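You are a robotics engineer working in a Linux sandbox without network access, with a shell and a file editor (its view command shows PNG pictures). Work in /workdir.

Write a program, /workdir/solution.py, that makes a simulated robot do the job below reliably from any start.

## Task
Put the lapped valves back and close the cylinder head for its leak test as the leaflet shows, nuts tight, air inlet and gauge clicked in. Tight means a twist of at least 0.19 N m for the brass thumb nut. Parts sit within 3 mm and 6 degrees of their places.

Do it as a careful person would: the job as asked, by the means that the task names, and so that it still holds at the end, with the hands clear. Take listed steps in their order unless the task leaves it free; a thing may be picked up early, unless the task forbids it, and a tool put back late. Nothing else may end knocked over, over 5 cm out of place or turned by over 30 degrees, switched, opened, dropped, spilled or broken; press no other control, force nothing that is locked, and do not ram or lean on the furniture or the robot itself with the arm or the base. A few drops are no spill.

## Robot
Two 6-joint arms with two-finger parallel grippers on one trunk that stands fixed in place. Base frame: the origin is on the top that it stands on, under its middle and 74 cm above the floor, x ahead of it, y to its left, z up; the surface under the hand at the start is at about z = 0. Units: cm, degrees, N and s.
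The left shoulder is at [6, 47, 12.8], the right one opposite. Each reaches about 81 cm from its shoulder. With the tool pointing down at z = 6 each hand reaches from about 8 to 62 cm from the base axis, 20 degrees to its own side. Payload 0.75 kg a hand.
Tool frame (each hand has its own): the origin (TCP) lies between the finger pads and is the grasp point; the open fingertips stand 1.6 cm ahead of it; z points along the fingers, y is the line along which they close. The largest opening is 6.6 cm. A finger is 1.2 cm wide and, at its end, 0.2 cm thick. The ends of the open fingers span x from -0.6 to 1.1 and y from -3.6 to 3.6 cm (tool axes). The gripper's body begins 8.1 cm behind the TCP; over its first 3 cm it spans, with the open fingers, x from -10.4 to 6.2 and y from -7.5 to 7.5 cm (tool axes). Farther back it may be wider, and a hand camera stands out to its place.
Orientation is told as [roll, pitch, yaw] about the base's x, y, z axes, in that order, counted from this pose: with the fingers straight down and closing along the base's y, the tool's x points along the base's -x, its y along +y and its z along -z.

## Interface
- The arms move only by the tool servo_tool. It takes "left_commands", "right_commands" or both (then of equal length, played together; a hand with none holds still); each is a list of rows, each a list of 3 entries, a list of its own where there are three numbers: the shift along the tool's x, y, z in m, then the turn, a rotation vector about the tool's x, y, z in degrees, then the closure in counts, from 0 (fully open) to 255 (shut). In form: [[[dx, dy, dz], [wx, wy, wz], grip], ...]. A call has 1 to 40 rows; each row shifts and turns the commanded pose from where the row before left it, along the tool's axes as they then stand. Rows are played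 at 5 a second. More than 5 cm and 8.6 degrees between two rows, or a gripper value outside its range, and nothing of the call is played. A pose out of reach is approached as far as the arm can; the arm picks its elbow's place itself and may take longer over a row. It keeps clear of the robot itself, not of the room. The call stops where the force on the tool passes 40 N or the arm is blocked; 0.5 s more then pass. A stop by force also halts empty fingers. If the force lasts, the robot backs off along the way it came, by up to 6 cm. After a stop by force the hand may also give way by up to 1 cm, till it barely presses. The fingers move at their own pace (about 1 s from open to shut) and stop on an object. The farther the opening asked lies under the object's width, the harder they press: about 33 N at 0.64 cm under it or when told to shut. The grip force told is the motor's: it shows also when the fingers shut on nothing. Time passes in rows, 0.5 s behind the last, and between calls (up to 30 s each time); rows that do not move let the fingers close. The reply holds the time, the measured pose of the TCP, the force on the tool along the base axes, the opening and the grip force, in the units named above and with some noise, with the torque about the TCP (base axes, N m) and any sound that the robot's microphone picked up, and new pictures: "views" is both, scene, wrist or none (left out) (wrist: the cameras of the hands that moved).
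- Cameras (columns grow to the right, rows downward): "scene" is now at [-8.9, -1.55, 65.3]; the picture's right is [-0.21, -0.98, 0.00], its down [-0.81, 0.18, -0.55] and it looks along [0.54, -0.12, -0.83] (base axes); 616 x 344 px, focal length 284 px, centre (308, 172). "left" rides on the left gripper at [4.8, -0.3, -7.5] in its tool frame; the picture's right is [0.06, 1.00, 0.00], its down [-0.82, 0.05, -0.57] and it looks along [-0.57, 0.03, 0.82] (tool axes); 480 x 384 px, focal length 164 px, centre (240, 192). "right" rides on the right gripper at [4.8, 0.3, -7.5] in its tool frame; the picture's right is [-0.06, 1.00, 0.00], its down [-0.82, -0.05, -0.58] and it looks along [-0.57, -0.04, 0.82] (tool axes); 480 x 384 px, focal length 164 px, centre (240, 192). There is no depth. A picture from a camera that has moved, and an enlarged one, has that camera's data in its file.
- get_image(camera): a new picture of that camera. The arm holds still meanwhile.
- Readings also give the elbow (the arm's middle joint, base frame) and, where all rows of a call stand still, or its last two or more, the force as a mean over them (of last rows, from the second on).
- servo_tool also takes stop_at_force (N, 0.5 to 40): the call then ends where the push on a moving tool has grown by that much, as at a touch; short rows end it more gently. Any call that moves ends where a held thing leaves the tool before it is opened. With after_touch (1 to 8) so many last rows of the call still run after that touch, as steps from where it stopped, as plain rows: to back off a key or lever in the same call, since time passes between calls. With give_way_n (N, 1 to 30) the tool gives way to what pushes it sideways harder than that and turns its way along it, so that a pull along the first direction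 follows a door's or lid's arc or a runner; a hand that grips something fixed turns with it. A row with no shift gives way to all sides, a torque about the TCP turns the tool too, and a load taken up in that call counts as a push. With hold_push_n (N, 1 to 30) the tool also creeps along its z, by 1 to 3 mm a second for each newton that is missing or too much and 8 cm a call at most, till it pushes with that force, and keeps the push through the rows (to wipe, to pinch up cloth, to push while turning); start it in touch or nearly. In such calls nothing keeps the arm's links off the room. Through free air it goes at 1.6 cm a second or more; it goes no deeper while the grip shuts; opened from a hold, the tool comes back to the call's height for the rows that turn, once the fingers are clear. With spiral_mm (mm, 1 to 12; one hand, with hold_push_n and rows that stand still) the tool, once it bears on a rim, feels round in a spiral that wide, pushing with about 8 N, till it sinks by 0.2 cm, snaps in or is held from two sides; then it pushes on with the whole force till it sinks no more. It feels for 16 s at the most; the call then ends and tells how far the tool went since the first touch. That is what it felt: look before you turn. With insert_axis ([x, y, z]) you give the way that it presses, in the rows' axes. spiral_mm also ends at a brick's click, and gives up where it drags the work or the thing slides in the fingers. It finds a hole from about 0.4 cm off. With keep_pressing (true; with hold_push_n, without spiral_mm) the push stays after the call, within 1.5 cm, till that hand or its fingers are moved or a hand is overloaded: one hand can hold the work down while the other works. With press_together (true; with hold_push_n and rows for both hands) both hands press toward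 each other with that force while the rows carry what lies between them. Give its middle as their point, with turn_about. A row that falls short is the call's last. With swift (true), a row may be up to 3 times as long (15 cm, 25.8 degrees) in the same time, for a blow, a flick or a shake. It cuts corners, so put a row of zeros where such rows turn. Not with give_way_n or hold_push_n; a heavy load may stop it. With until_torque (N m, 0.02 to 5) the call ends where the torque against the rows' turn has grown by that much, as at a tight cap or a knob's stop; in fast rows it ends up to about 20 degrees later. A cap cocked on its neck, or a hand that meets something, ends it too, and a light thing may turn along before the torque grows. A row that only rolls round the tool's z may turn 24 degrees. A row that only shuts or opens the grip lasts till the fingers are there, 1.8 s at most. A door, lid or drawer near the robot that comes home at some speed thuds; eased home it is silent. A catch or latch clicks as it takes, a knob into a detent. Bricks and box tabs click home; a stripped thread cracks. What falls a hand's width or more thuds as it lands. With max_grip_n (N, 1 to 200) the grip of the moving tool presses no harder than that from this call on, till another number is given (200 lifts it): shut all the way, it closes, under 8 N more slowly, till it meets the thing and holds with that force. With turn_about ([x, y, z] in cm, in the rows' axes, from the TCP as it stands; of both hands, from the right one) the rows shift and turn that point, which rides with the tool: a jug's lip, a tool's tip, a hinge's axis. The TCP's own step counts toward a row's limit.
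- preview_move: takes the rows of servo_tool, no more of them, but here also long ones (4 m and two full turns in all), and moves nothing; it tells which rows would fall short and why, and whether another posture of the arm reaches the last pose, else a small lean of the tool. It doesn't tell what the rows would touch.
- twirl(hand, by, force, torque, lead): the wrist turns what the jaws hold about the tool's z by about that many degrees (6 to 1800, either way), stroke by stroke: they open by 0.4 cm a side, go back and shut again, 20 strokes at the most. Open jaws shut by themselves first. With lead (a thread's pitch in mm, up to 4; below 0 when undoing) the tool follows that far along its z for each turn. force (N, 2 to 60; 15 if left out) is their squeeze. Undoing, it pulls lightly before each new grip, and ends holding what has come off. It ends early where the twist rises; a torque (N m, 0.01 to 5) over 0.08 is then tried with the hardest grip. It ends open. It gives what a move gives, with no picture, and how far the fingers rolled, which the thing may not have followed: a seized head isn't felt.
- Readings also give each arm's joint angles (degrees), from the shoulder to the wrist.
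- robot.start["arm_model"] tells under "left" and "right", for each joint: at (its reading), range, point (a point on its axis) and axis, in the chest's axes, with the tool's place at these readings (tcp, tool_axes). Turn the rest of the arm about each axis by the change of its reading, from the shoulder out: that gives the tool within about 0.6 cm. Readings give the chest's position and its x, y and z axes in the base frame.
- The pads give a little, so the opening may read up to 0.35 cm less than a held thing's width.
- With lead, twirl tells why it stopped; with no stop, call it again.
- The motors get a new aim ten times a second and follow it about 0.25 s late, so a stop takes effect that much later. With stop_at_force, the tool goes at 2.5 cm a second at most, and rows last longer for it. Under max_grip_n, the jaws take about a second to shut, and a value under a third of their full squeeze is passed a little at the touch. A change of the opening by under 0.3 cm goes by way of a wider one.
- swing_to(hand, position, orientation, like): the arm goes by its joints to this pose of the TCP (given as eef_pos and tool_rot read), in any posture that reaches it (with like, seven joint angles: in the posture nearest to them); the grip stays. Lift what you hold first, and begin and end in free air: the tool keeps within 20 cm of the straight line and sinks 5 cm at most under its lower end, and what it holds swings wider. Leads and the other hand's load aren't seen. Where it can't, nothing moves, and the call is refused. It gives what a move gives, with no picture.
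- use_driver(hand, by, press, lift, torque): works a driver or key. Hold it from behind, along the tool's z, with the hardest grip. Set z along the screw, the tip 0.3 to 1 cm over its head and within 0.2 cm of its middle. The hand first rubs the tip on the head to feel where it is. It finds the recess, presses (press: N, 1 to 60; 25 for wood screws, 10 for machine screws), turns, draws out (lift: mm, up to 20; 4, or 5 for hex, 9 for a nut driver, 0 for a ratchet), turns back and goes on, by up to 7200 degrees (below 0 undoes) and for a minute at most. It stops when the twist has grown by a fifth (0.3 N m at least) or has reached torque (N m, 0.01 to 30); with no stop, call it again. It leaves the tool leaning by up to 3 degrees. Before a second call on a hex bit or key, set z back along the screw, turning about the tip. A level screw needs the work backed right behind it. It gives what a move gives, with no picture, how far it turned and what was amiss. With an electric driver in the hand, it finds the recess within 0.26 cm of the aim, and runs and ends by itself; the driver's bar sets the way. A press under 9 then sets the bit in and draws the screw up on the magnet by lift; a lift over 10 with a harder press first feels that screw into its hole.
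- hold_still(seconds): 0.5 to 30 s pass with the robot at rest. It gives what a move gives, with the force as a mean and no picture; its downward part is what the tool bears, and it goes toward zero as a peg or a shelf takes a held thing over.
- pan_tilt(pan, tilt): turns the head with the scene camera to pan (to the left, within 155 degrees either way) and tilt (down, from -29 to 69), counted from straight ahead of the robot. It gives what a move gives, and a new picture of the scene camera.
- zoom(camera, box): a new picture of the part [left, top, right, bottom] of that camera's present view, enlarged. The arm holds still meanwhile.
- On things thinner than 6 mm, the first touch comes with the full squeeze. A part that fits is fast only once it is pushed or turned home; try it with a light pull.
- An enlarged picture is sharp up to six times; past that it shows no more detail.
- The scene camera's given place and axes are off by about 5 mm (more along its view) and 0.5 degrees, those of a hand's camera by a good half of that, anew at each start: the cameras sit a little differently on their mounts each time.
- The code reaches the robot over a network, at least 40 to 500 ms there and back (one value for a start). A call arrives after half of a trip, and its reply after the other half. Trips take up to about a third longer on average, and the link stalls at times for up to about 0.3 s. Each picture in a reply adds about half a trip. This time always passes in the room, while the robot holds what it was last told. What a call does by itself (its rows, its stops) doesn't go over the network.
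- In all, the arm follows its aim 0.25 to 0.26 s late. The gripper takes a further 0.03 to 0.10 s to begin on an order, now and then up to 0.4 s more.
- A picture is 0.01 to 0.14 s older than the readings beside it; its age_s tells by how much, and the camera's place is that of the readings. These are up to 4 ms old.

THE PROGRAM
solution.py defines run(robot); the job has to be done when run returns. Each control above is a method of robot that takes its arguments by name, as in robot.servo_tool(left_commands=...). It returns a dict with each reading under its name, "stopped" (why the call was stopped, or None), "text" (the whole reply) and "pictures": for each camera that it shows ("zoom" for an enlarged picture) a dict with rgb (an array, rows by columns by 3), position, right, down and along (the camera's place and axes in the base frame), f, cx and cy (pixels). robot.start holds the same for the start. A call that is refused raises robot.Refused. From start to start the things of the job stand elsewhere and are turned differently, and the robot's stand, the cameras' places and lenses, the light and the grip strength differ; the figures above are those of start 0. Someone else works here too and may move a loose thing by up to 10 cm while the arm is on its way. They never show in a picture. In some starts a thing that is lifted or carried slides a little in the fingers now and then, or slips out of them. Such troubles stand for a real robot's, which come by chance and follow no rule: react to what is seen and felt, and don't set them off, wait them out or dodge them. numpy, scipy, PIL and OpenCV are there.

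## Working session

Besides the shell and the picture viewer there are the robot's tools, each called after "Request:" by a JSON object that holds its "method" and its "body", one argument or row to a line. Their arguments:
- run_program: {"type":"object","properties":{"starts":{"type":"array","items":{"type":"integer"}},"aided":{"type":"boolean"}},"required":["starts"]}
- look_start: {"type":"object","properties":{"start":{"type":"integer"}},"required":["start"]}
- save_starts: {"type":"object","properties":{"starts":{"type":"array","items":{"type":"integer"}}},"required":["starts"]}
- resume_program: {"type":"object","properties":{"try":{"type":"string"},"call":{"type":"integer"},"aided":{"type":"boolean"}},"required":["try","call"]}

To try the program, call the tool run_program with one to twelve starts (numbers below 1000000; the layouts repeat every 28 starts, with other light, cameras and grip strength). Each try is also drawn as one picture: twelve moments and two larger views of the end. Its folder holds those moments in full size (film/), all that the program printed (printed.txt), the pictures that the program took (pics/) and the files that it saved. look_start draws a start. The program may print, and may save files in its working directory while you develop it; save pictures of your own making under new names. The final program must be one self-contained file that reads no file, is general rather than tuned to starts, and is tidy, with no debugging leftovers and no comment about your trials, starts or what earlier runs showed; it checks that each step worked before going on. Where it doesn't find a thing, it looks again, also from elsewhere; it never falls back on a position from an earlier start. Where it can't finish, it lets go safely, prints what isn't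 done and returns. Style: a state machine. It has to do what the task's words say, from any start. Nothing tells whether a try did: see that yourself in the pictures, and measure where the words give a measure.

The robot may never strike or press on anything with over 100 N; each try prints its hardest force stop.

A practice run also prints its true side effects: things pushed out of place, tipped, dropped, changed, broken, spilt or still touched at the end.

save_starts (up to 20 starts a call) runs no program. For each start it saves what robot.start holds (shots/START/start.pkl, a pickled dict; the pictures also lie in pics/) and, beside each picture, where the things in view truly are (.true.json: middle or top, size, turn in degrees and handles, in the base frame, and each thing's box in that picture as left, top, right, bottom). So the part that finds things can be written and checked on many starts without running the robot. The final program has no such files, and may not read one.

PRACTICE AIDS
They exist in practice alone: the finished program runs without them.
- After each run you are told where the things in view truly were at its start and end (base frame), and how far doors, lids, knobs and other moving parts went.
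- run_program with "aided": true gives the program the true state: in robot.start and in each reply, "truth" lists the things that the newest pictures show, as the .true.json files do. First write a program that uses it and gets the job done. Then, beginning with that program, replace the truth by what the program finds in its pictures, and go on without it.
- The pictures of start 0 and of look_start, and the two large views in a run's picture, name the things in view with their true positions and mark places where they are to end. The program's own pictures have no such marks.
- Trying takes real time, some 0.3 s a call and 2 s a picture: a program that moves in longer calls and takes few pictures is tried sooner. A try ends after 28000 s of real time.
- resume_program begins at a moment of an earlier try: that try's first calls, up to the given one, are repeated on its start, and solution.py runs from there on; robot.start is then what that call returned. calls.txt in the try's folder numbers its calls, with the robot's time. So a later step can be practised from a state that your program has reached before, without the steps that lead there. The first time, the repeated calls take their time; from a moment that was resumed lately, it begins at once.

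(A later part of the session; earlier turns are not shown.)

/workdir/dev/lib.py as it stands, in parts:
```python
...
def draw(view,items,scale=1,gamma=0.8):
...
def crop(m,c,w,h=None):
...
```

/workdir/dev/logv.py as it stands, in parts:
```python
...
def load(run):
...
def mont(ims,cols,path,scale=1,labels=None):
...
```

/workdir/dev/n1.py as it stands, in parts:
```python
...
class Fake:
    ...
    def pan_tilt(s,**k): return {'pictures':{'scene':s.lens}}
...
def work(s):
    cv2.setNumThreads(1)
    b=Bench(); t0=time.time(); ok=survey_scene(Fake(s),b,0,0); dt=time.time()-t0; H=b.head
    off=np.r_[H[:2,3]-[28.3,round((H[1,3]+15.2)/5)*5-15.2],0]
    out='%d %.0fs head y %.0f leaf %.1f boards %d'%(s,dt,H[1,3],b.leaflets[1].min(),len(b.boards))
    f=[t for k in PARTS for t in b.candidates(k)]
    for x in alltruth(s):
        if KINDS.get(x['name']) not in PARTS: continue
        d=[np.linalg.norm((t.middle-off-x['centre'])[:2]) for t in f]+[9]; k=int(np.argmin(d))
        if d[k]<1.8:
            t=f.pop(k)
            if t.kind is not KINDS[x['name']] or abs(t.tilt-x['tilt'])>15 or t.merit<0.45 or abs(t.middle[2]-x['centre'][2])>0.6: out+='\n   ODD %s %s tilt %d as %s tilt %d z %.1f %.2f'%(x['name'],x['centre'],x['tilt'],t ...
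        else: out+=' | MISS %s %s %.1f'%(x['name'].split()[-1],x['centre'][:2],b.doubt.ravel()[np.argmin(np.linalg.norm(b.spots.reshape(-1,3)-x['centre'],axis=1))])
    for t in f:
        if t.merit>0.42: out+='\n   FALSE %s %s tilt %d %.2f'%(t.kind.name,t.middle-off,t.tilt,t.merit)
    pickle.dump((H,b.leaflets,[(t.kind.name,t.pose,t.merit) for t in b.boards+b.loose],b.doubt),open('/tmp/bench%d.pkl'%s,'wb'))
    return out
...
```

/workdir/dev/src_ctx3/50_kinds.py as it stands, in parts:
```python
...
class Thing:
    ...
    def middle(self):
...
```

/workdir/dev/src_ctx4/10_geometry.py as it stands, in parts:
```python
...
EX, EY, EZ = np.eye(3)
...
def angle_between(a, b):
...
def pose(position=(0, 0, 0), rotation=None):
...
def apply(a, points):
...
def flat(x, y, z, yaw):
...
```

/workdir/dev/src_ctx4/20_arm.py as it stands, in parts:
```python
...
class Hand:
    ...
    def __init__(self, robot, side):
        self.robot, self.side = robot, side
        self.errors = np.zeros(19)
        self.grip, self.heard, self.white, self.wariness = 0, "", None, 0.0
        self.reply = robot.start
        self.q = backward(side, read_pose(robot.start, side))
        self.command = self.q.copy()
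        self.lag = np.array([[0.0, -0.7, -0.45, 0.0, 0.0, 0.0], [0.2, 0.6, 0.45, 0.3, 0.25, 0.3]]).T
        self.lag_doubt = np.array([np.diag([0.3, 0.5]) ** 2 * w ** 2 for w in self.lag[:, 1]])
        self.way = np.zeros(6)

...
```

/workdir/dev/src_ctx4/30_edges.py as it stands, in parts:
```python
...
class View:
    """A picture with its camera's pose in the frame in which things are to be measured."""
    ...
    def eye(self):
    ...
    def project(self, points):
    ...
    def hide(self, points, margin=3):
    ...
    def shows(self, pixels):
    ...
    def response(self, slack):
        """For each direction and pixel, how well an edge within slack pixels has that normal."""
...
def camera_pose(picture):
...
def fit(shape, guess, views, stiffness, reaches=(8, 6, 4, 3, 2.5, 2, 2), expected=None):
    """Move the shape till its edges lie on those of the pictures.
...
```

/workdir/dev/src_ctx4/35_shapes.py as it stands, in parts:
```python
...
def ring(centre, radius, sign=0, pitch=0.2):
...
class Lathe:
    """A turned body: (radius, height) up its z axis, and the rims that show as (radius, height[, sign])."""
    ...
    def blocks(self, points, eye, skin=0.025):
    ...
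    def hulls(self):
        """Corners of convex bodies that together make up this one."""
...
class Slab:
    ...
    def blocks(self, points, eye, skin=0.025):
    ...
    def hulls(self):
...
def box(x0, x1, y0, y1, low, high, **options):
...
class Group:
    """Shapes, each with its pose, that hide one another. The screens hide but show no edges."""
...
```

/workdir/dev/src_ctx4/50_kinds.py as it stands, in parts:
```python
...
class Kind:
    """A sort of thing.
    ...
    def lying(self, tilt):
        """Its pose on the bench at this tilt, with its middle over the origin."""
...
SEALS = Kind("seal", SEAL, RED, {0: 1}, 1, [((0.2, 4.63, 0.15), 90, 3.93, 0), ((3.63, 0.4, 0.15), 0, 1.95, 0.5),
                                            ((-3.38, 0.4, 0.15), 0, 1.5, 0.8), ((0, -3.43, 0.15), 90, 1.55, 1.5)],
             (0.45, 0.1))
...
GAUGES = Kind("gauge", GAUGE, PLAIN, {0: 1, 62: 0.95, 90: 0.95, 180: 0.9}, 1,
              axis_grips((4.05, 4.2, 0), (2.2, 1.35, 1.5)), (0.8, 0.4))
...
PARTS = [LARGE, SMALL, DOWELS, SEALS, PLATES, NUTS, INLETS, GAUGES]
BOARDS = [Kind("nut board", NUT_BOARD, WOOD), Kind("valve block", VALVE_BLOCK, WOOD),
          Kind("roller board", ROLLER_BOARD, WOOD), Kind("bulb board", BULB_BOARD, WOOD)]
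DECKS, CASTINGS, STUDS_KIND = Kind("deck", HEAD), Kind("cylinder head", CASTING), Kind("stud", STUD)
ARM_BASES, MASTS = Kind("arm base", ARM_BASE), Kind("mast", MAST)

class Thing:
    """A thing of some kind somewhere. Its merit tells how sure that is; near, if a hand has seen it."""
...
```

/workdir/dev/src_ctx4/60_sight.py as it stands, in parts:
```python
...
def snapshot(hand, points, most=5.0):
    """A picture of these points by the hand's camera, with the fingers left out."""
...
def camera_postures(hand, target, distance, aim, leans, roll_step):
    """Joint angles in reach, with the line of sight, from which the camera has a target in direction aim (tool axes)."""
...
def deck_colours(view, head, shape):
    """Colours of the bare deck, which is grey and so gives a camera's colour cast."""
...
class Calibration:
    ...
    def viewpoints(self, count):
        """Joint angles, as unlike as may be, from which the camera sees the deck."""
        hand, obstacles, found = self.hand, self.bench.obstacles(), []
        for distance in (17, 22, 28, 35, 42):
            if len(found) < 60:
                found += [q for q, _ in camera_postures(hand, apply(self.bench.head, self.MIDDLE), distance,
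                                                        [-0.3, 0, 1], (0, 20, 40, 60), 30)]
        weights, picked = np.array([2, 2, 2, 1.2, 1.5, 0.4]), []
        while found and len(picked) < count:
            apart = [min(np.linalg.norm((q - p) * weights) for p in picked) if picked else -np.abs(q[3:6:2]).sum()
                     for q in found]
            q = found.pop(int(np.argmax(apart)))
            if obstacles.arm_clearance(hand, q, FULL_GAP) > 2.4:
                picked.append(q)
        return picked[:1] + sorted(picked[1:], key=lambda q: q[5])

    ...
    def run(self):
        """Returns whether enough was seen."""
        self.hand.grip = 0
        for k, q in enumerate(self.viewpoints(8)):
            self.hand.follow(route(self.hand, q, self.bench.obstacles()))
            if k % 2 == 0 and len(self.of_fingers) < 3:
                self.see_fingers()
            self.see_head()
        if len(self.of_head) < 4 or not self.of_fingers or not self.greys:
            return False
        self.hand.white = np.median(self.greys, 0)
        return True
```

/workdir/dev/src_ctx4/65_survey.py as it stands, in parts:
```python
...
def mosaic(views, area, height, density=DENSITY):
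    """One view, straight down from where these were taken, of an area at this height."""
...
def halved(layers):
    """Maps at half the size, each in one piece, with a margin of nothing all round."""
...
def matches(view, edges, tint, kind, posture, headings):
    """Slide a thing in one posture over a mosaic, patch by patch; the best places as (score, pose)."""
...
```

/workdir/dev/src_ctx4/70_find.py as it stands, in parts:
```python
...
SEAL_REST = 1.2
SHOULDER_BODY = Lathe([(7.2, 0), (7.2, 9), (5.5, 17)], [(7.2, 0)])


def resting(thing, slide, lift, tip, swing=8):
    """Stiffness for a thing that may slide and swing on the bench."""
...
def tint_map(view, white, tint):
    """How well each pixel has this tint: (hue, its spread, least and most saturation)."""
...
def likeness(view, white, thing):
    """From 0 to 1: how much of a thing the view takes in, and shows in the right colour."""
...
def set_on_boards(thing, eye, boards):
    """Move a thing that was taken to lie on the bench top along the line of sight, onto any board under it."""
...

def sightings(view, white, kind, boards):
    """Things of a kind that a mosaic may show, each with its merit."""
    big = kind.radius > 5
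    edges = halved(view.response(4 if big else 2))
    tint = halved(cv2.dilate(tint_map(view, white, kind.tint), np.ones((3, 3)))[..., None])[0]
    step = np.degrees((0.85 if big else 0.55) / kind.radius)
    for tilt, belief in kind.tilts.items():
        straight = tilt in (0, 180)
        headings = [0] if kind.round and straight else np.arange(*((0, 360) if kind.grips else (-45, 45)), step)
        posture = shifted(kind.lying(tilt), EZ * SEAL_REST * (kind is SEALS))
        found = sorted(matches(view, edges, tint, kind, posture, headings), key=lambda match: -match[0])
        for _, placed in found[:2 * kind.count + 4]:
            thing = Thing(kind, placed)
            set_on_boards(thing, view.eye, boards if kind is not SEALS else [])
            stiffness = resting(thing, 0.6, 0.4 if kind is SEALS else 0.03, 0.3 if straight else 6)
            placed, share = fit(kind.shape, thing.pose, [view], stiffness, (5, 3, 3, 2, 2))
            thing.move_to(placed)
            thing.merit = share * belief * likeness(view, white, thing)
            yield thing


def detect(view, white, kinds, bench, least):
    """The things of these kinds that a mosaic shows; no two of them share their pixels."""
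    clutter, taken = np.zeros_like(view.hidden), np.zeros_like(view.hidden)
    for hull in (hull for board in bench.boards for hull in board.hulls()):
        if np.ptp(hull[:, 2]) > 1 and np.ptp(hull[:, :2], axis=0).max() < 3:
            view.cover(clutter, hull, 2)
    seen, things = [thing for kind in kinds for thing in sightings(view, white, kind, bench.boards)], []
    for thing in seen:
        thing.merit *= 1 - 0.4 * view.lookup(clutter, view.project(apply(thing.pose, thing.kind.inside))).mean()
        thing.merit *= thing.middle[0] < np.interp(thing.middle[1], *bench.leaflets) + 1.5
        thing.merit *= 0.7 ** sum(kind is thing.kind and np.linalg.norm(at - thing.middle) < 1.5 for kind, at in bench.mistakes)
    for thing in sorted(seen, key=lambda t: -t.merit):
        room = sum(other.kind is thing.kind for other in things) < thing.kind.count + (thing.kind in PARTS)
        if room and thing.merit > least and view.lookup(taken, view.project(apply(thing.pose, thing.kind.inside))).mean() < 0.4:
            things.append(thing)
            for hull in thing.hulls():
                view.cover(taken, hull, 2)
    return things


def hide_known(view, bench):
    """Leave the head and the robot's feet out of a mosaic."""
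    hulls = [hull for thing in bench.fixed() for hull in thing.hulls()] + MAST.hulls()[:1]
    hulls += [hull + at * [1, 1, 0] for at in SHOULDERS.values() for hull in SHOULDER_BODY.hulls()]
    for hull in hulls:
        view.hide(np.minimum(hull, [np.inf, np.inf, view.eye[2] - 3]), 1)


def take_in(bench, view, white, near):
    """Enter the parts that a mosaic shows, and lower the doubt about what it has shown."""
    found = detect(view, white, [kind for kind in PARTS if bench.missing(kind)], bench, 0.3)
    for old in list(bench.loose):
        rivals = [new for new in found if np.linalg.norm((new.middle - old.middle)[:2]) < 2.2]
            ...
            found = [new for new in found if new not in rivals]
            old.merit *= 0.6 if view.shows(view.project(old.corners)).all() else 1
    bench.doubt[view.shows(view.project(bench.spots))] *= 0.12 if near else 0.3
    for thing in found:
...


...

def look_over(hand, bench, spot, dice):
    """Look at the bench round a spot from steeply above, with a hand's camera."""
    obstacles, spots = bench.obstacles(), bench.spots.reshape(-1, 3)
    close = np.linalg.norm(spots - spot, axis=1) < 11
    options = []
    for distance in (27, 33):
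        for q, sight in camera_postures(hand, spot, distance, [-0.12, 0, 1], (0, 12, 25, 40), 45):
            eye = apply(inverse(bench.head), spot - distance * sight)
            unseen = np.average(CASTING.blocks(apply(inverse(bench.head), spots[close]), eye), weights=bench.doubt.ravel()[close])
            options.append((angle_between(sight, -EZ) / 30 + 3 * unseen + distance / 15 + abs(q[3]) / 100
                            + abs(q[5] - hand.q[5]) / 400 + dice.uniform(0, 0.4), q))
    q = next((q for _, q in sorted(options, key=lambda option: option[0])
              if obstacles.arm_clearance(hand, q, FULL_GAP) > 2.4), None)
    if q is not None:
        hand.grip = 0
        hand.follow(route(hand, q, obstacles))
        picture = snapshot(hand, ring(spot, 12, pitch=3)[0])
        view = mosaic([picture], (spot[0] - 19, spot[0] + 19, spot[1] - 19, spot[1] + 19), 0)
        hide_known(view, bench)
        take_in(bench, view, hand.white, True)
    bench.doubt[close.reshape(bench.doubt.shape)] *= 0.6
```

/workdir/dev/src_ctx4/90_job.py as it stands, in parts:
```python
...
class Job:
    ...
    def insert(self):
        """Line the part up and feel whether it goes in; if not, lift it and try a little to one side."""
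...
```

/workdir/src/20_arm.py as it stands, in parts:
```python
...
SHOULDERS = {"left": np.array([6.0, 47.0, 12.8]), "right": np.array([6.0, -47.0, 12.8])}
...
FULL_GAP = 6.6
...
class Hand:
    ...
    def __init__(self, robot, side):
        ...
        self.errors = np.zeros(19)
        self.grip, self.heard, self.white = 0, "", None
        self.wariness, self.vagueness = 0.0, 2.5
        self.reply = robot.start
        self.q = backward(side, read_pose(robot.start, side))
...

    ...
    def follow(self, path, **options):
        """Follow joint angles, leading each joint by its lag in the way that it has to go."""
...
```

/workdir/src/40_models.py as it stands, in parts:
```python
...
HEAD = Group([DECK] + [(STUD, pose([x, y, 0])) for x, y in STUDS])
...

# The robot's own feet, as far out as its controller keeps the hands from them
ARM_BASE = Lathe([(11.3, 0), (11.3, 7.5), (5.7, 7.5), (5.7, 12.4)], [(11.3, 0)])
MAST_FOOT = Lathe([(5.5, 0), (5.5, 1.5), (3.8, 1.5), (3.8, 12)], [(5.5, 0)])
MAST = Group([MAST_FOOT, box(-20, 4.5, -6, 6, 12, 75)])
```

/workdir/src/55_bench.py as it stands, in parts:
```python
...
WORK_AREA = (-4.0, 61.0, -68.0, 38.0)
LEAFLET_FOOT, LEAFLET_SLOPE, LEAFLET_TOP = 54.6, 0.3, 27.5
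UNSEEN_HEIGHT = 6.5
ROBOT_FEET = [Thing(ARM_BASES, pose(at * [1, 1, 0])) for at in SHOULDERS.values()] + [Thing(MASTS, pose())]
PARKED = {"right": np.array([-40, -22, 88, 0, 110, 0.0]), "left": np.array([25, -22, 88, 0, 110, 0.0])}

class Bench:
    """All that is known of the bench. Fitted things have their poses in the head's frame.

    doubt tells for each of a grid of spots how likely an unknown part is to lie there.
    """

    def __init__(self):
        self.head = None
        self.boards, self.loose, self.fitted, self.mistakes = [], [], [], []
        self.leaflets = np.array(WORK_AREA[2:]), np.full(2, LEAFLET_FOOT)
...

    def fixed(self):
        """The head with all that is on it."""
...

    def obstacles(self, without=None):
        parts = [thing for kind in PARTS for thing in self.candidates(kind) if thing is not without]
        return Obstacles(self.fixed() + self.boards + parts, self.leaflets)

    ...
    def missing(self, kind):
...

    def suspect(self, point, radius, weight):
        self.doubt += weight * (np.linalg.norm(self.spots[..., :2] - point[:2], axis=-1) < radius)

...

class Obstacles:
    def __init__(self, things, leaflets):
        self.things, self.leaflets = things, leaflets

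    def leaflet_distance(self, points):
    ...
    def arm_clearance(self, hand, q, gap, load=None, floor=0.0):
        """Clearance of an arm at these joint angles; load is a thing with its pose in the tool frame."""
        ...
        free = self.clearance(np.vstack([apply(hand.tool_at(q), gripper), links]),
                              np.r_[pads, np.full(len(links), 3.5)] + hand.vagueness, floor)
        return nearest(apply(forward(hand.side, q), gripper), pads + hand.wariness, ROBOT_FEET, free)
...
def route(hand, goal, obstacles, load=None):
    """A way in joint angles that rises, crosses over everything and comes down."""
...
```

```bash
cd /workdir && cat > dev/ed.py <<'E'
def sub(f,a,b,n=1):
    import glob
    f=glob.glob('/workdir/src/%s*.py'%f)[0] if f.isdigit() else f
    s=open(f).read(); assert s.count(a)>=1,(f,a); open(f,'w').write(s.replace(a,b) if n==0 else s.replace(a,b,n))
def between(f,a,b,new):
    import glob
    f=glob.glob('/workdir/src/%s*.py'%f)[0] if f.isdigit() else f
    s=open(f).read(); i=s.index(a); j=s.index(b,i+1) if b else len(s); open(f,'w').write(s[:i]+new+s[j:])
E
python3 - <<'E'
import sys; sys.path.insert(0,'dev')
from ed import *
sub('20','''        self.grip, self.heard, self.white = 0, "", None
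        self.wariness, self.vagueness = 0.0, 2.5
''','''        self.grip, self.heard, self.white, self.wariness = 0, "", None, 0.0
''')
sub('40','''MAST_FOOT = Lathe([(5.5, 0), (5.5, 1.5), (3.8, 1.5), (3.8, 12)], [(5.5, 0)])
MAST = Group([MAST_FOOT, box(-20, 4.5, -6, 6, 12, 75)])''','''MAST_POLE = Lathe([(5.5, 0), (5.5, 1.5), (3.8, 1.5), (3.8, 60)], [(5.5, 0)])
MAST = Group([MAST_POLE, box(-20, 0, -5, 5, 0, 75)])''')
sub('55',"+ hand.vagueness, floor)","+ self.margin, floor)")
sub('55','''    def __init__(self, things, leaflets):
        self.things, self.leaflets = things, leaflets
''','''    """What the arms keep clear of, by an extra margin while an arm is not calibrated."""

    def __init__(self, things, leaflets, margin=0.0):
        self.things, self.leaflets, self.margin = things, leaflets, margin
''')
sub('55','''    def obstacles(self, without=None):''','''    def obstacles(self, without=None, margin=0.0):''')
sub('55',"self.boards + parts, self.leaflets)","self.boards + parts, self.leaflets, margin)")
sub('55',"UNSEEN_HEIGHT = 6.5\n","UNSEEN_HEIGHT, TALLEST_PART, UNCALIBRATED = 6.5, 5.2, 2.5\n")
sub('55','''    doubt tells for each of a grid of spots how likely an unknown part is to lie there.
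''','''    doubt tells for each of a grid of spots how likely an unknown part is to lie there;
    losses are the places round which a part has gone missing.
''')
sub('55',"self.boards, self.loose, self.fitted, self.mistakes = [], [], [], []","self.boards, self.loose, self.fitted, self.mistakes, self.losses = [], [], [], [], []")
between('55','    def suspect(','class Obstacles','''    def solids(self):
        return [Thing(CASTINGS, self.head)] + SHOULDER_BODIES + [Thing(MAST_POLES, pose())]

    def hides(self, points, eye):
        """Which points the head or the robot hides from an eye."""
        return np.any([solid.kind.shape.blocks(apply(solid.into, points), apply(solid.into, eye)) for solid in self.solids()], 0)

    def possible(self, points):
        """Where a part may be: on this job's stretch of the bench or near a loss, and not inside anything."""
        x, y, _ = points.T
        near = [(x > 1) & (np.abs(y - self.head[1, 3]) < 39)] + [np.hypot(x - at[0], y - at[1]) < 16 for at in self.losses]
        return (np.any(near, 0) & (x < np.interp(y, *self.leaflets) + 1.5)
                & (np.min([solid.distance(points) for solid in self.solids()], 0) > 0))

    def suspect(self, point, radius, weight):
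        self.doubt += weight * (np.linalg.norm(self.spots[..., :2] - point[:2], axis=-1) < radius)

    def lose(self, point, radius):
        self.losses.append(point)
        self.suspect(point, radius, 2.0)
        self.suspect(point, 2.5 * radius, 0.3)

    def most_doubtful(self):
        """The middle of the stretch of bench where a look promises most."""
        spots = self.spots.reshape(-1, 3)
        possible = self.possible(spots)
        doubt = cv2.GaussianBlur(self.doubt * possible.reshape(self.doubt.shape), (0, 0), 2.5, borderType=cv2.BORDER_CONSTANT)
        return spots[np.argmax(doubt.ravel() * possible)] * [1, 1, 0]


''')
sub('55','''PARKED = {''','''SHOULDER_BODIES = [Thing(SHOULDER_KIND, pose(at * [1, 1, 0])) for at in SHOULDERS.values()]
PARKED = {''')
sub('40','''# The robot's own feet, as far out as its controller keeps the hands from them
''','''# The robot's own feet: as they look, and as far out as its controller keeps the hands from them
SHOULDER_BODY = Lathe([(9.6, 0), (9.6, 0.9), (7.2, 0.9), (7.2, 9), (5.5, 17)], [(7.2, 0)])
''')
sub('50','''ARM_BASES, MASTS = Kind("arm base", ARM_BASE), Kind("mast", MAST)''','''ARM_BASES, SHOULDER_KIND = Kind("arm base", ARM_BASE), Kind("shoulder", SHOULDER_BODY)
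MASTS, MAST_POLES = Kind("mast", MAST), Kind("mast pole", MAST_POLE)''')
sub('70','''SHOULDER_BODY = Lathe([(7.2, 0), (7.2, 9), (5.5, 17)], [(7.2, 0)])
''','')
sub('70','def sightings(view, white, kind, boards):','def sightings(view, white, kind, bench):')
sub('70','''        for _, placed in found[:2 * kind.count + 4]:
            thing = Thing(kind, placed)
            set_on_boards(thing, view.eye, boards if kind is not SEALS else [])
''','''        things = (Thing(kind, placed) for _, placed in found)
        for thing in itertools.islice((t for t in things if kind in BOARDS or in_sight(t, view, bench)), 2 * kind.count + 4):
            set_on_boards(thing, view.eye, bench.boards if kind is not SEALS else [])
''')
sub('70','''def sightings(''','''def in_sight(thing, view, bench):
    inside = apply(thing.pose, thing.kind.inside)
    return bench.possible(inside).mean() > 0.8 and bench.hides(inside, view.eye).mean() < 0.35


def sightings(''')
sub('70',"sightings(view, white, kind, bench.boards)","sightings(view, white, kind, bench)")
sub('70','''        thing.merit *= thing.middle[0] < np.interp(thing.middle[1], *bench.leaflets) + 1.5
''','')
between('70','def hide_known','def take_in','''def hide_known(view, bench):
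    """Leave out of a mosaic what is so high on the head or the robot that no part can be in front of it."""
    for hull in (hull for thing in bench.fixed() + bench.solids()[1:3] for hull in thing.hulls()):
        if hull[:, 2].max() > TALLEST_PART:
            view.hide(np.clip(hull, [-np.inf, -np.inf, TALLEST_PART], [np.inf, np.inf, view.eye[2] - 3]), 1)


def shown(view, bench, points):
    return view.shows(view.project(points)) & ~bench.hides(points, view.eye)


''')
sub('70',"view.shows(view.project(old.corners)).all()","shown(view, bench, old.corners).all()")
sub('70',"bench.doubt[view.shows(view.project(bench.spots))] *=","bench.doubt[shown(view, bench, bench.spots.reshape(-1, 3)).reshape(bench.doubt.shape)] *=")
between('70','def look_over',None,'''def look_over(hand, bench, spot, dice):
    """Look at the bench round a spot from steeply above, with a hand's camera."""
    obstacles, spots = bench.obstacles(), bench.spots.reshape(-1, 3)
    close = np.linalg.norm(spots - spot, axis=1) < 11
    weights, options = bench.doubt.ravel()[close] * bench.possible(spots[close]) + 1e-6, []
    bench.doubt[close.reshape(bench.doubt.shape)] *= 0.6
    for distance in (27, 33):
        for q, sight in camera_postures(hand, spot, distance, [-0.12, 0, 1], (0, 12, 25, 40), 45):
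            unseen = np.average(bench.hides(spots[close], spot - distance * sight), weights=weights)
            options.append((angle_between(sight, -EZ) / 30 + 3 * unseen + distance / 15 + abs(q[3]) / 100
                            + abs(q[5] - hand.q[5]) / 400 + dice.uniform(0, 0.4), q))
    q = next((q for _, q in sorted(options, key=lambda option: option[0])
              if obstacles.arm_clearance(hand, q, FULL_GAP) > 2.4), None)
    if q is not None:
        hand.grip = 0
        hand.follow(route(hand, q, obstacles))
        see_bench(hand, bench, spot)


def see_bench(hand, bench, spot):
    view = mosaic([snapshot(hand, ring(spot, 12, pitch=3)[0])], (spot[0] - 19, spot[0] + 19, spot[1] - 19, spot[1] + 19), 0)
    hide_known(view, bench)
    take_in(bench, view, hand.white, True)
''')
sub('60',"self.hand, self.bench.obstacles(), []","self.hand, self.bench.obstacles(margin=UNCALIBRATED), []")
sub('60',"route(self.hand, q, self.bench.obstacles())","route(self.hand, q, self.bench.obstacles(margin=UNCALIBRATED))")
sub('60',"if obstacles.arm_clearance(hand, q, FULL_GAP) > 2.4:","if obstacles.arm_clearance(hand, q, FULL_GAP) > 1.3:")
E
cd dev && sed -i 's/^    pickle.dump((H,b.leaflets/    out+=" g:"+" ".join("%.2f"%t.merit for t in b.loose if t.kind is GAUGES)\n    pickle.dump((H,b.leaflets/' n1.py && time python3 n1.py 2>&1 | cut -c1-200
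```

```text
28 13s head y -15 leaf 54.6 boards 4
   ODD large lapped valve [8.8, -13.3, 0.7] tilt 82 as small valve tilt 85 z 0.7 0.52 | MISS valve [13.6, -4.0] 1.0 | MISS seal [37.5, 8.8] 1.0 | MISS nut [39.7, -21.3] 1.6 g:0.66
29 14s head y -15 leaf 54.6 boards 3 | MISS valve [10.5, 9.8] 1.0 | MISS valve [44.7, 2.7] 1.0 | MISS dowel [38.3, 14.4] 1.0 | MISS seal [28.7, 6.5] 1.0 | MISS inlet [40.0, -6.0] 1.0 g:0.73
30 13s head y -20 leaf 54.6 boards 2 | MISS valve [13.9, -0.3] 1.0 | MISS valve [47.8, 1.6] 1.0 | MISS seal [36.5, 3.6] 1.0 | MISS plate [41.1, -12.4] 0.3
   ODD yellow air inlet [21.5, -39.9, 3.0] tilt 0 as air inlet tilt 0 z 2.2 0.68 g:0.67
31 13s head y -35 leaf 54.6 boards 3 | MISS valve [16.7, -4.5] 1.0 | MISS seal [38.1, -10.4] 1.0 | MISS nut [38.9, -28.6] 1.0 g:0.69
32 15s head y -26 leaf 53.1 boards 4 | MISS valve [19.4, -1.3] 1.0 | MISS dowel [44.5, 3.9] 1.0
   ODD red rubber seal [44.3, -11.5, 1.4] tilt 0 as seal tilt 0 z 1.3 0.37 | MISS gauge [16.3, -31.1] 1.5 g:
33 15s head y -16 leaf 54.2 boards 4 | MISS valve [16.0, 8.3] 1.0 | MISS valve [48.2, 8.5] 1.0 | MISS dowel [46.5, -1.6] 1.0 | MISS dowel [49.1, -5.2] 1.0 | MISS seal [38.0, 6.7] 1.0 | MISS inlet [40.
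34 14s head y -15 leaf 53.1 boards 4 | MISS valve [44.4, -7.3] 1.0 | MISS valve [12.5, -2.4] 1.0 | MISS dowel [24.0, 6.2] 1.0 | MISS dowel [18.9, -1.3] 1.0 | MISS seal [37.8, 5.1] 1.0 | MISS nut [50.0
35 13s head y -16 leaf 52.2 boards 3 | MISS valve [31.0, 8.3] 1.0 | MISS valve [40.9, -8.5] 1.0 | MISS seal [40.9, 7.4] 1.0 | MISS nut [13.2, -1.9] 1.0 | MISS inlet [41.7, -14.7] 1.0
   ODD pressure gauge [26.6, -25.4, 1.8] tilt 53 as gauge tilt 84 z 2.1 0.34 | MISS dowel [12.2, 14.2] 1.0 g:0.34
36 14s head y -10 leaf 53.4 boards 3 | MISS valve [23.9, 21.4] 1.0 | MISS seal [41.4, 12.6] 1.0 | MISS plate [47.2, -2.6] 1.0 | MISS nut [42.0, -13.6] 1.6 | MISS nut [38.9, -7.4] 1.0 | MISS inlet [38.
37 13s head y -16 leaf 53.5 boards 4 | MISS valve [10.2, -2.4] 1.0 | MISS seal [41.9, 7.2] 1.0 | MISS gauge [41.4, -5.6] 1.0 | MISS dowel [12.1, 7.0] 1.0 g:
38 13s head y -14 leaf 53.0 boards 3 | MISS valve [11.5, 0.3] 1.0 | MISS dowel [46.5, -8.1] 1.0 | MISS dowel [40.9, -21.9] 1.0 | MISS seal [42.7, 9.6] 1.0 | MISS gauge [36.7, -13.2] 1.0 g:0.32
39 13s head y -15 leaf 54.2 boards 4 | MISS valve [12.3, 9.5] 1.0 | MISS valve [12.4, -6.9] 0.3 | MISS dowel [40.6, -7.3] 1.0 | MISS dowel [42.5, -0.9] 1.0 | MISS seal [38.6, 7.6] 1.0 | MISS gauge [48
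40 13s head y -10 leaf 52.8 boards 1 | MISS valve [48.0, -3.3] 1.0 | MISS valve [42.2, -11.9] 0.3 | MISS dowel [37.7, -12.8] 1.0 | MISS seal [40.1, 14.6] 1.0 | MISS nut [47.4, 4.4] 1.0 | MISS gauge [3
41 13s head y -10 leaf 54.6 boards 3 | MISS valve [34.7, 1.4] 1.0 | MISS valve [7.1, 6.9] 1.0 | MISS dowel [38.6, -5.7] 1.0 | MISS dowel [51.1, 2.7] 1.0 | MISS seal [38.9, 15.4] 1.0 | MISS nut [24.7, 
42 13s head y -16 leaf 54.0 boards 4 | MISS valve [31.7, 15.7] 1.0 | MISS dowel [10.6, 8.4] 1.0 | MISS seal [36.7, 5.6] 1.0 | MISS plate [43.8, -9.5] 1.0
   ODD yellow air inlet [17.9, -10.3, 0.7] tilt 90 as air inlet tilt 87 z 0.7 0.37 | MISS dowel [14.7, -2.0] 1.0 g:0.71
43 12s head y -20 leaf 54.6 boards 4 | MISS valve [15.1, -4.1] 1.0 | MISS valve [35.9, -12.0] 1.0 | MISS dowel [22.0, 12.2] 1.0 | MISS seal [38.6, 5.0] 1.0 | MISS inlet [41.3, -7.0] 1.0 g:0.46
44 13s head y -25 leaf 54.2 boards 4 | MISS valve [13.0, -4.9] 1.0 | MISS valve [29.3, 6.5] 1.0 | MISS dowel [20.1, 5.4] 1.0 | MISS seal [41.5, -3.3] 1.0 | MISS nut [38.0, -34.6] 1.0 g:0.73
45 12s head y -20 leaf 51.8 boards 4 | MISS valve [49.4, 10.1] 1.0 | MISS valve [11.7, -3.4] 1.0 | MISS dowel [31.2, 4.6] 1.0 | MISS seal [38.0, 1.7] 1.0 | MISS gauge [38.2, -9.1] 1.0 g:
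46 13s head y -15 leaf 49.7 boards 4 | MISS valve [15.7, 15.0] 1.0 | MISS valve [40.3, -4.5] 1.0 | MISS dowel [47.1, 7.5] 1.0 | MISS dowel [46.0, -3.7] 1.0 | MISS seal [38.8, 11.2] 1.0 | MISS nut [37.
47 13s head y -15 leaf 53.3 boards 4
   ODD large lapped valve [5.8, -17.3, 0.7] tilt 82 as small valve tilt 83 z 0.7 0.45 | MISS valve [13.8, 8.5] 1.0 | MISS dowel [29.3, 0.1] 1.0 | MISS seal [38.4, 10.6] 1.0 | MISS nut [22.7, -0.5] 1.0
48 13s head y -16 leaf 52.5 boards 3 | MISS valve [19.7, 9.4] 1.0 | MISS valve [48.5, -1.9] 1.0 | MISS dowel [14.1, 3.4] 1.0 | MISS seal [41.0, 10.0] 1.0 | MISS inlet [40.1, -9.4] 1.0 g:0.73
49 13s head y -15 leaf 47.5 boards 3 | MISS valve [8.5, 7.1] 1.0 | MISS valve [10.0, -8.2] 0.3 | MISS dowel [32.8, 0.9] 1.0 | MISS dowel [22.5, 11.8] 1.0 | MISS seal [38.1, 11.4] 1.0 g:0.65
50 13s head y -15 leaf 53.8 boards 4 | MISS valve [28.4, -23.3] 1.0 | MISS dowel [20.7, 15.7] 1.0 | MISS seal [39.5, 7.6] 1.0 | MISS inlet [37.7, -19.1] 1.0 | MISS dowel [9.7, -2.7] 1.0 g:0.75
51 13s head y -15 leaf 54.2 boards 3 | MISS valve [33.8, -0.5] 1.0 | MISS valve [42.9, -7.3] 1.0 | MISS dowel [18.1, -0.1] 1.0 | MISS dowel [25.4, 16.1] 1.0 | MISS seal [46.5, 5.4] 1.0
   ODD blue test plate [45.5, -23.1, 1.4] tilt 0 as plate tilt 0 z 1.4 0.43 | MISS gauge [36.5, -11.9] 1.0 g:
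52 13s head y -16 leaf 54.6 boards 4 | MISS valve [32.5, 17.2] 1.0 | MISS dowel [42.4, -9.5] 1.0 | MISS seal [44.2, 0.7] 1.0 g:0.62 0.30
53 13s head y -15 leaf 54.6 boards 4 | MISS valve [26.5, 5.1] 1.0 | MISS dowel [12.8, 6.7] 1.0 | MISS seal [41.2, 5.7] 1.0 | MISS nut [39.9, -14.8] 1.0 | MISS gauge [37.2, -7.0] 1.0 g:
54 13s head y -16 leaf 54.6 boards 3 | MISS valve [46.8, -3.5] 1.0 | MISS valve [40.7, -1.4] 1.0 | MISS dowel [23.9, -1.0] 1.0 | MISS dowel [50.8, 15.2] 1.0 | MISS seal [40.3, 8.0] 1.0 | MISS nut [42.
55 13s head y -15 leaf 54.0 boards 3 | MISS valve [42.3, -6.4] 1.0 | MISS dowel [10.9, -1.7] 1.0 | MISS dowel [24.5, 11.6] 1.0 | MISS seal [38.2, 8.0] 1.0 g:0.67
real	3m6.207s
user	6m2.717s
sys	0m4.469s
```

```bash
cd /workdir && python3 - <<'E'
import sys; sys.path.insert(0,'dev')
from ed import *
sub('40','''MAST_POLE = Lathe([(5.5, 0), (5.5, 1.5), (3.8, 1.5), (3.8, 60)], [(5.5, 0)])
MAST = Group([MAST_POLE, box(-20, 0, -5, 5, 0, 75)])''','''MAST_FOOT = Lathe([(5.5, 0), (5.5, 1.5), (3.5, 1.5), (3.5, 8)], [(5.5, 0)])
MAST = Group([MAST_FOOT, Lathe([(3.8, 0), (3.8, 60)], [(3.8, 0)]), box(-20, 0, -5, 5, 0, 75)])''')
sub('50','''MASTS, MAST_POLES = Kind("mast", MAST), Kind("mast pole", MAST_POLE)''','''MASTS, MAST_FEET = Kind("mast", MAST), Kind("mast foot", MAST_FOOT)''')
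sub('55',"SHOULDER_BODIES = [Thing(SHOULDER_KIND, pose(at * [1, 1, 0])) for at in SHOULDERS.values()]","ROBOT_BODIES = [Thing(SHOULDER_KIND, pose(at * [1, 1, 0])) for at in SHOULDERS.values()] + [Thing(MAST_FEET, pose())]")
sub('55',"SHOULDER_BODIES + [Thing(MAST_POLES, pose())]","ROBOT_BODIES")
sub('70',"bench.solids()[1:3]","ROBOT_BODIES")
E
cd dev && time python3 n1.py 2>&1 | cut -c1-200
```

```text
28 12s head y -15 leaf 54.6 boards 4 | MISS nut [39.7, -21.3] 1.6 g:0.66
29 15s head y -15 leaf 54.6 boards 3
   ODD large lapped valve [10.5, 9.8, 1.2] tilt 88 as small valve tilt 86 z 1.5 0.64
   ODD small lapped valve [44.7, 2.7, 0.6] tilt 83 as large valve tilt 82 z 0.7 0.52 g:0.73
30 13s head y -20 leaf 54.6 boards 2
   ODD yellow air inlet [21.5, -39.9, 3.0] tilt 0 as air inlet tilt 0 z 2.2 0.68 g:0.67
31 13s head y -35 leaf 54.6 boards 3 | MISS nut [38.9, -28.6] 1.0 g:0.69 0.34
32 13s head y -26 leaf 53.1 boards 4
   ODD small lapped valve [19.4, -1.3, 1.0] tilt 76 as small valve tilt 84 z 0.7 0.43 | MISS gauge [16.3, -31.1] 0.9 g:
33 13s head y -16 leaf 54.2 boards 4 | MISS gauge [38.3, -17.7] 1.0 g:
34 14s head y -15 leaf 53.1 boards 4 g:0.63
35 14s head y -16 leaf 52.2 boards 3
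   ODD large lapped valve [31.0, 8.3, 0.7] tilt 82 as large valve tilt 82 z 0.8 0.43 | MISS valve [40.9, -8.5] 1.0 | MISS inlet [41.7, -14.7] 1.0
   ODD pressure gauge [26.6, -25.4, 1.8] tilt 53 as gauge tilt 84 z 2.1 0.34 g:0.34
36 14s head y -10 leaf 53.4 boards 3 | MISS nut [42.0, -13.6] 1.6 | MISS nut [38.9, -7.4] 1.0 | MISS inlet [38.7, -14.4] 1.0
   ODD pressure gauge [11.4, 1.6, 2.5] tilt 0 as gauge tilt 179 z 2.5 0.37 g:0.37
37 14s head y -16 leaf 53.5 boards 4
   ODD small lapped valve [10.2, -2.4, 0.6] tilt 83 as small valve tilt 83 z 0.7 0.44 g:0.78
38 13s head y -14 leaf 53.0 boards 3 | MISS dowel [40.9, -21.9] 1.0 | MISS gauge [36.7, -13.2] 1.0 g:
39 14s head y -15 leaf 54.2 boards 4
   ODD large lapped valve [12.3, 9.5, 0.7] tilt 82 as small valve tilt 80 z 0.7 0.49
   ODD small lapped valve [12.4, -6.9, 0.6] tilt 83 as large valve tilt 80 z 0.8 0.47 g:0.73
40 14s head y -10 leaf 52.8 boards 1 | MISS valve [42.2, -11.9] 0.3 | MISS dowel [37.7, -12.8] 1.0 g:0.78
41 14s head y -10 leaf 54.6 boards 3
   ODD large lapped valve [34.7, 1.4, 1.6] tilt 97 as large valve tilt 83 z 0.7 0.31
   ODD small lapped valve [7.1, 6.9, 0.6] tilt 83 as small valve tilt 82 z 0.7 0.39 | MISS dowel [38.6, -5.7] 1.0 | MISS inlet [40.0, -12.9] 1.0 g:0.72 0.31
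42 16s head y -16 leaf 54.0 boards 4 | MISS valve [31.7, 15.7] 0.9
   ODD yellow air inlet [17.9, -10.3, 0.7] tilt 90 as air inlet tilt 87 z 0.7 0.37 g:0.71
43 14s head y -20 leaf 54.6 boards 4 | MISS valve [35.9, -12.0] 1.0 g:0.46
44 15s head y -25 leaf 54.2 boards 4 | MISS nut [38.0, -34.6] 1.0 g:0.73
45 15s head y -20 leaf 51.8 boards 4
   ODD hollow dowel [31.2, 4.6, 1.0] tilt 0 as dowel tilt 0 z 1.0 0.44 g:0.77
46 14s head y -15 leaf 49.7 boards 4 | MISS nut [37.0, -11.9] 1.0 g:0.74
47 14s head y -15 leaf 53.3 boards 4 g:0.74
48 15s head y -16 leaf 52.5 boards 3 | MISS inlet [40.1, -9.4] 0.3 g:0.73
49 14s head y -15 leaf 47.5 boards 3 g:0.65
50 14s head y -15 leaf 53.8 boards 4 | MISS valve [28.4, -23.3] 1.0 | MISS inlet [37.7, -19.1] 1.0 g:0.75
51 14s head y -15 leaf 54.2 boards 3
   ODD small lapped valve [42.9, -7.3, 0.6] tilt 83 as small valve tilt 84 z 0.7 0.40
   ODD blue test plate [45.5, -23.1, 1.4] tilt 0 as plate tilt 0 z 1.4 0.43 | MISS gauge [36.5, -11.9] 1.0 g:
52 15s head y -16 leaf 54.6 boards 4 g:0.62 0.30
53 15s head y -15 leaf 54.6 boards 4
   ODD small lapped valve [26.5, 5.1, 0.6] tilt 83 as small valve tilt 82 z 0.7 0.45 | MISS nut [39.9, -14.8] 1.0 | MISS gauge [37.2, -7.0] 1.0 g:
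54 14s head y -16 leaf 54.6 boards 3
   ODD hollow dowel [50.8, 15.2, 1.0] tilt 0 as dowel tilt 0 z 1.0 0.37 | MISS nut [42.8, -13.9] 0.9 g:0.62
55 14s head y -15 leaf 54.0 boards 3 g:0.67
real	3m16.434s
user	6m21.805s
sys	0m4.886s
```

```bash
cd /workdir/dev && cat > p4.py <<'E'
from n1 import *
def view_of(s):
    b=Bench(); r=Fake(s); lens=r.pan_tilt()['pictures']['scene']; cam=camera_pose(lens)
    views=[View(p,cam) for p in r.out]
    H,leaf,things,doubt=pickle.load(open('/tmp/bench%d.pkl'%s,'rb')); b.head=H; b.leaflets=leaf
    view=mosaic(views,WORK_AREA,0); white=np.median(deck_colours(view,H,HEAD),0); hide_known(view,b)
    return b,view,white,things
K={k.name:k for k in PARTS+BOARDS}
if __name__=='__main__':
    ims=[]
    for s in map(int,sys.argv[1:]):
        b,view,white,things=view_of(s)
        for k in BOARDS:
            t=max(sightings(view,white,k,b),key=lambda t:t.merit,default=None)
            if t: print(s,k.name,t.middle,'%.2f like %.2f'%(t.merit,likeness(view,white,t)))
        ims.append(draw(view,[(K[n].shape,p) for n,p,m in things])[80:800])
    mont(ims,2,'/workdir/v/a.png',0.62,sys.argv[1:])
E
python3 p4.py 30 32 35 40
```

```text
30 nut board [ 24.13 -37.98   0.85] 0.36 like 1.00
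30 valve block [25.67  1.39  1.6 ] 0.60 like 1.00
30 roller board [ 35.   -57.32   1.3 ] 0.40 like 1.00
30 bulb board [31.35 19.5   2.6 ] 0.72 like 0.97
32 nut board [ 24.68 -46.36   0.85] 0.66 like 1.00
32 valve block [24.42 -3.71  1.6 ] 0.76 like 1.00
32 roller board [ 32.38 -63.58   1.3 ] 0.46 like 0.97
32 bulb board [30.71 13.98  2.6 ] 0.74 like 0.96
35 nut board [ 27.12 -35.41   0.85] 0.58 like 1.00
35 valve block [23.69  7.77  1.6 ] 0.77 like 1.00
35 roller board [ 28.29 -54.32   1.3 ] 0.32 like 1.00
35 bulb board [29.81 24.18  2.6 ] 0.68 like 0.99
40 nut board [ 26.34 -29.36   0.85] 0.40 like 1.00
40 valve block [24.42 11.31  1.6 ] 0.61 like 1.00
40 roller board [25.98 12.36  1.3 ] 0.39 like 1.00
40 bulb board [21.92 10.36  2.6 ] 0.40 like 1.00
```

View /workdir/v/a.png

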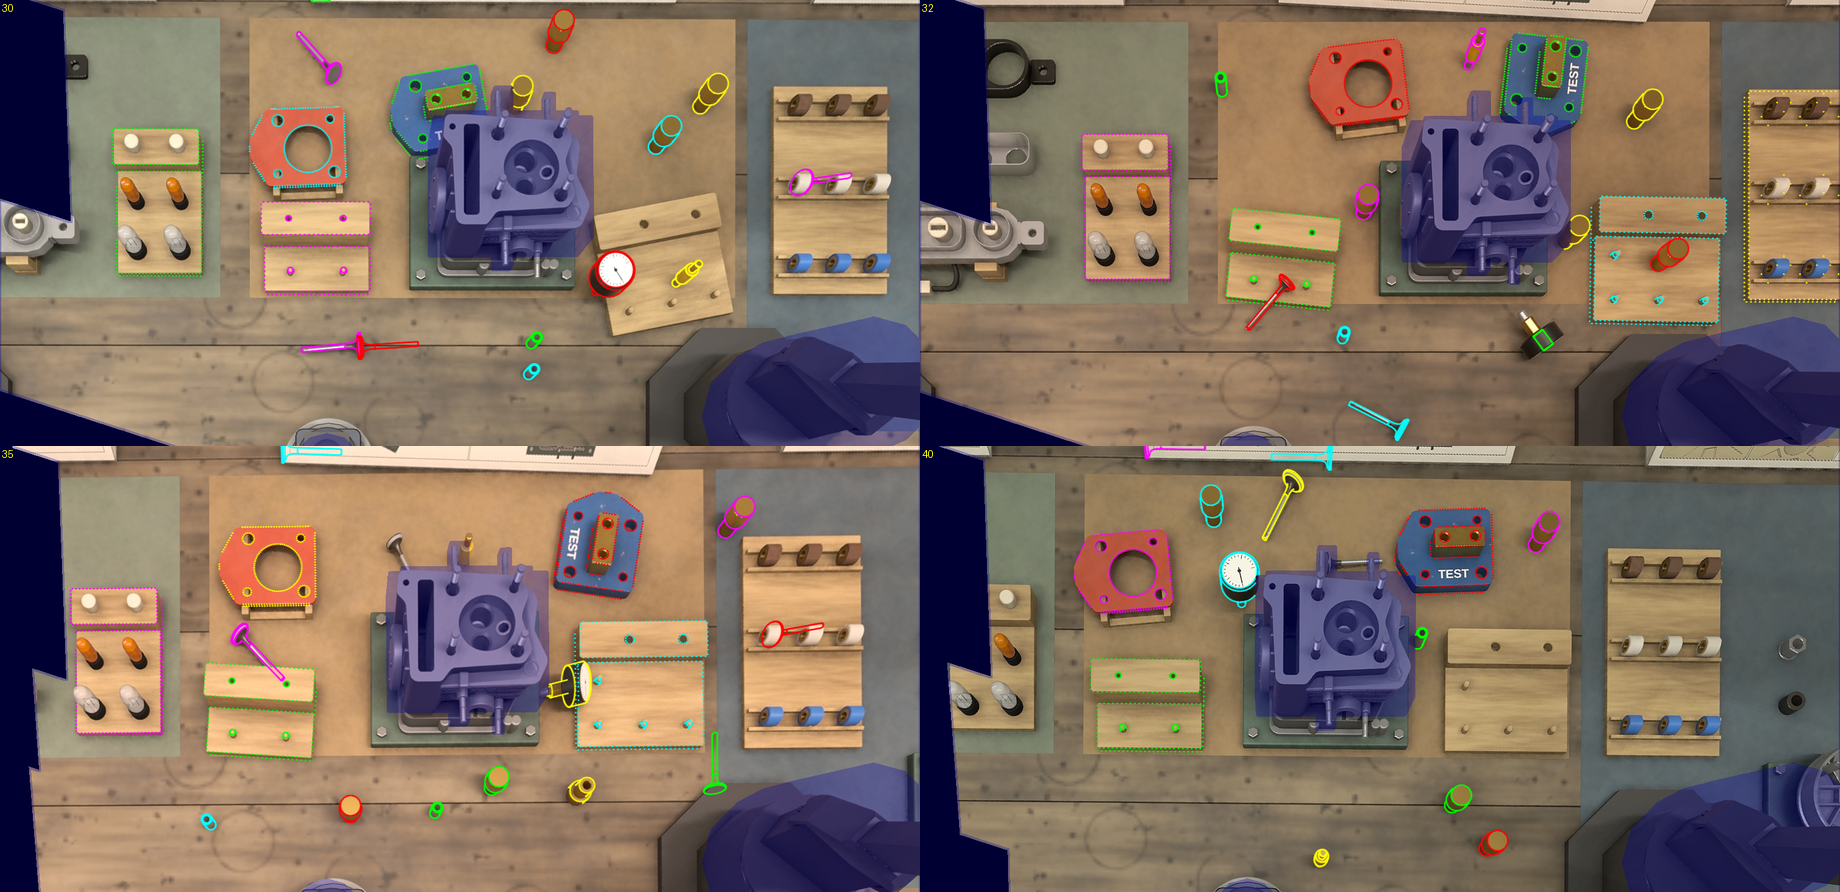

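```bash
cd /workdir/dev && cat > p5.py <<'E'
from p4 import *
ims=[]
for s,k,at,tilt in [(40,BOARDS[0],(26.5,-30,0),0),(30,BOARDS[0],(24.3,-37.5,12),0),(40,BOARDS[2],(32,-48,0),0),(35,BOARDS[2],(32,-53.5,0),0),(32,GAUGES,(16.0,-31.3,215),90)]:
    b,view,white,things=view_of(s)
    best=(None,0)
    for dx in (-1,0,1):
      for dy in (-1,0,1):
        for da in ((0,) if tilt==0 else (-20,0,20)):
          for tl in ((0,) if tilt==0 else (62,90)):
            t=Thing(k,flat(at[0]+dx*.7,at[1]+dy*.7,0,at[2]+da)@k.lying(tl))
            r=fit(k.shape,t.pose,[view],resting(t,1,.03,.3 if tilt==0 else 6),(10,7,5,3,3,2,2))
            best=max(best,r,key=lambda r:r[1])
    t=Thing(k,best[0]); print(s,k.name,t.middle,t.tilt,'%.2f'%best[1],'like %.2f'%likeness(view,white,t))
    big=k.radius>5
    edges = halved(view.response(4 if big else 2)); tint = halved(cv2.dilate(tint_map(view, white, k.tint), np.ones((3, 3)))[..., None])[0]
    step = np.degrees((0.85 if big else 0.55) / k.radius)
    f=sorted(matches(view,edges,tint,k,k.lying(tilt),np.arange(*((0, 360) if k.grips else (-45, 45)), step)),key=lambda m:-m[0])
    print('   ',[('%.2f'%sc,'%.1f'%np.linalg.norm(Thing(k,p).middle-t.middle)) for sc,p in f[:10]])
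    ims.append(crop(draw(view,[(k.shape,t.pose)]),view.project(t.middle),380))
mont(ims,5,'/workdir/v/a.png',1)
E
python3 p5.py
```

```text
40 nut board [ 26.31 -29.37   0.85] 0.013907230101635632 0.41 like 1.00
    [('0.57', '0.1'), ('0.24', '4.3'), ('0.24', '37.5'), ('0.23', '42.0'), ('0.23', '5.3'), ('0.20', '4.2'), ('0.20', '18.4'), ('0.19', '3.4'), ('0.19', '5.9'), ('0.19', '39.2')]
30 nut board [ 24.07 -37.72   0.85] 0.019256378889668115 0.46 like 1.00
    [('0.39', '0.3'), ('0.22', '36.3'), ('0.22', '40.5'), ('0.20', '20.4'), ('0.20', '5.5'), ('0.20', '4.4'), ('0.18', '45.3'), ('0.18', '24.1'), ('0.18', '60.2'), ('0.17', '39.9')]
40 roller board [ 31.23 -47.44   1.3 ] 0.024369254773081193 0.38 like 0.97
    [('0.43', '0.3'), ('0.34', '3.9'), ('0.33', '1.9'), ('0.32', '3.5'), ('0.27', '1.5'), ('0.26', '59.9'), ('0.26', '4.0'), ('0.26', '19.0'), ('0.26', '17.2'), ('0.23', '18.0')]
35 roller board [ 32.45 -53.87   1.3 ] 0.2338503280021784 0.43 like 0.98
    [('0.42', '0.4'), ('0.32', '1.5'), ('0.28', '4.1'), ('0.26', '4.5'), ('0.25', '2.3'), ('0.23', '61.2'), ('0.23', '55.6'), ('0.23', '2.8'), ('0.23', '4.7'), ('0.22', '5.4')]
32 gauge [ 16.46 -31.66   2.1 ] 91.29780640945442 0.40 like 0.89
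    [('0.37', '43.0'), ('0.36', '0.2'), ('0.35', '41.6'), ('0.34', '51.3'), ('0.34', '45.2'), ('0.34', '43.4'), ('0.34', '39.0'), ('0.33', '41.7'), ('0.33', '41.1'), ('0.33', '44.0')]
```

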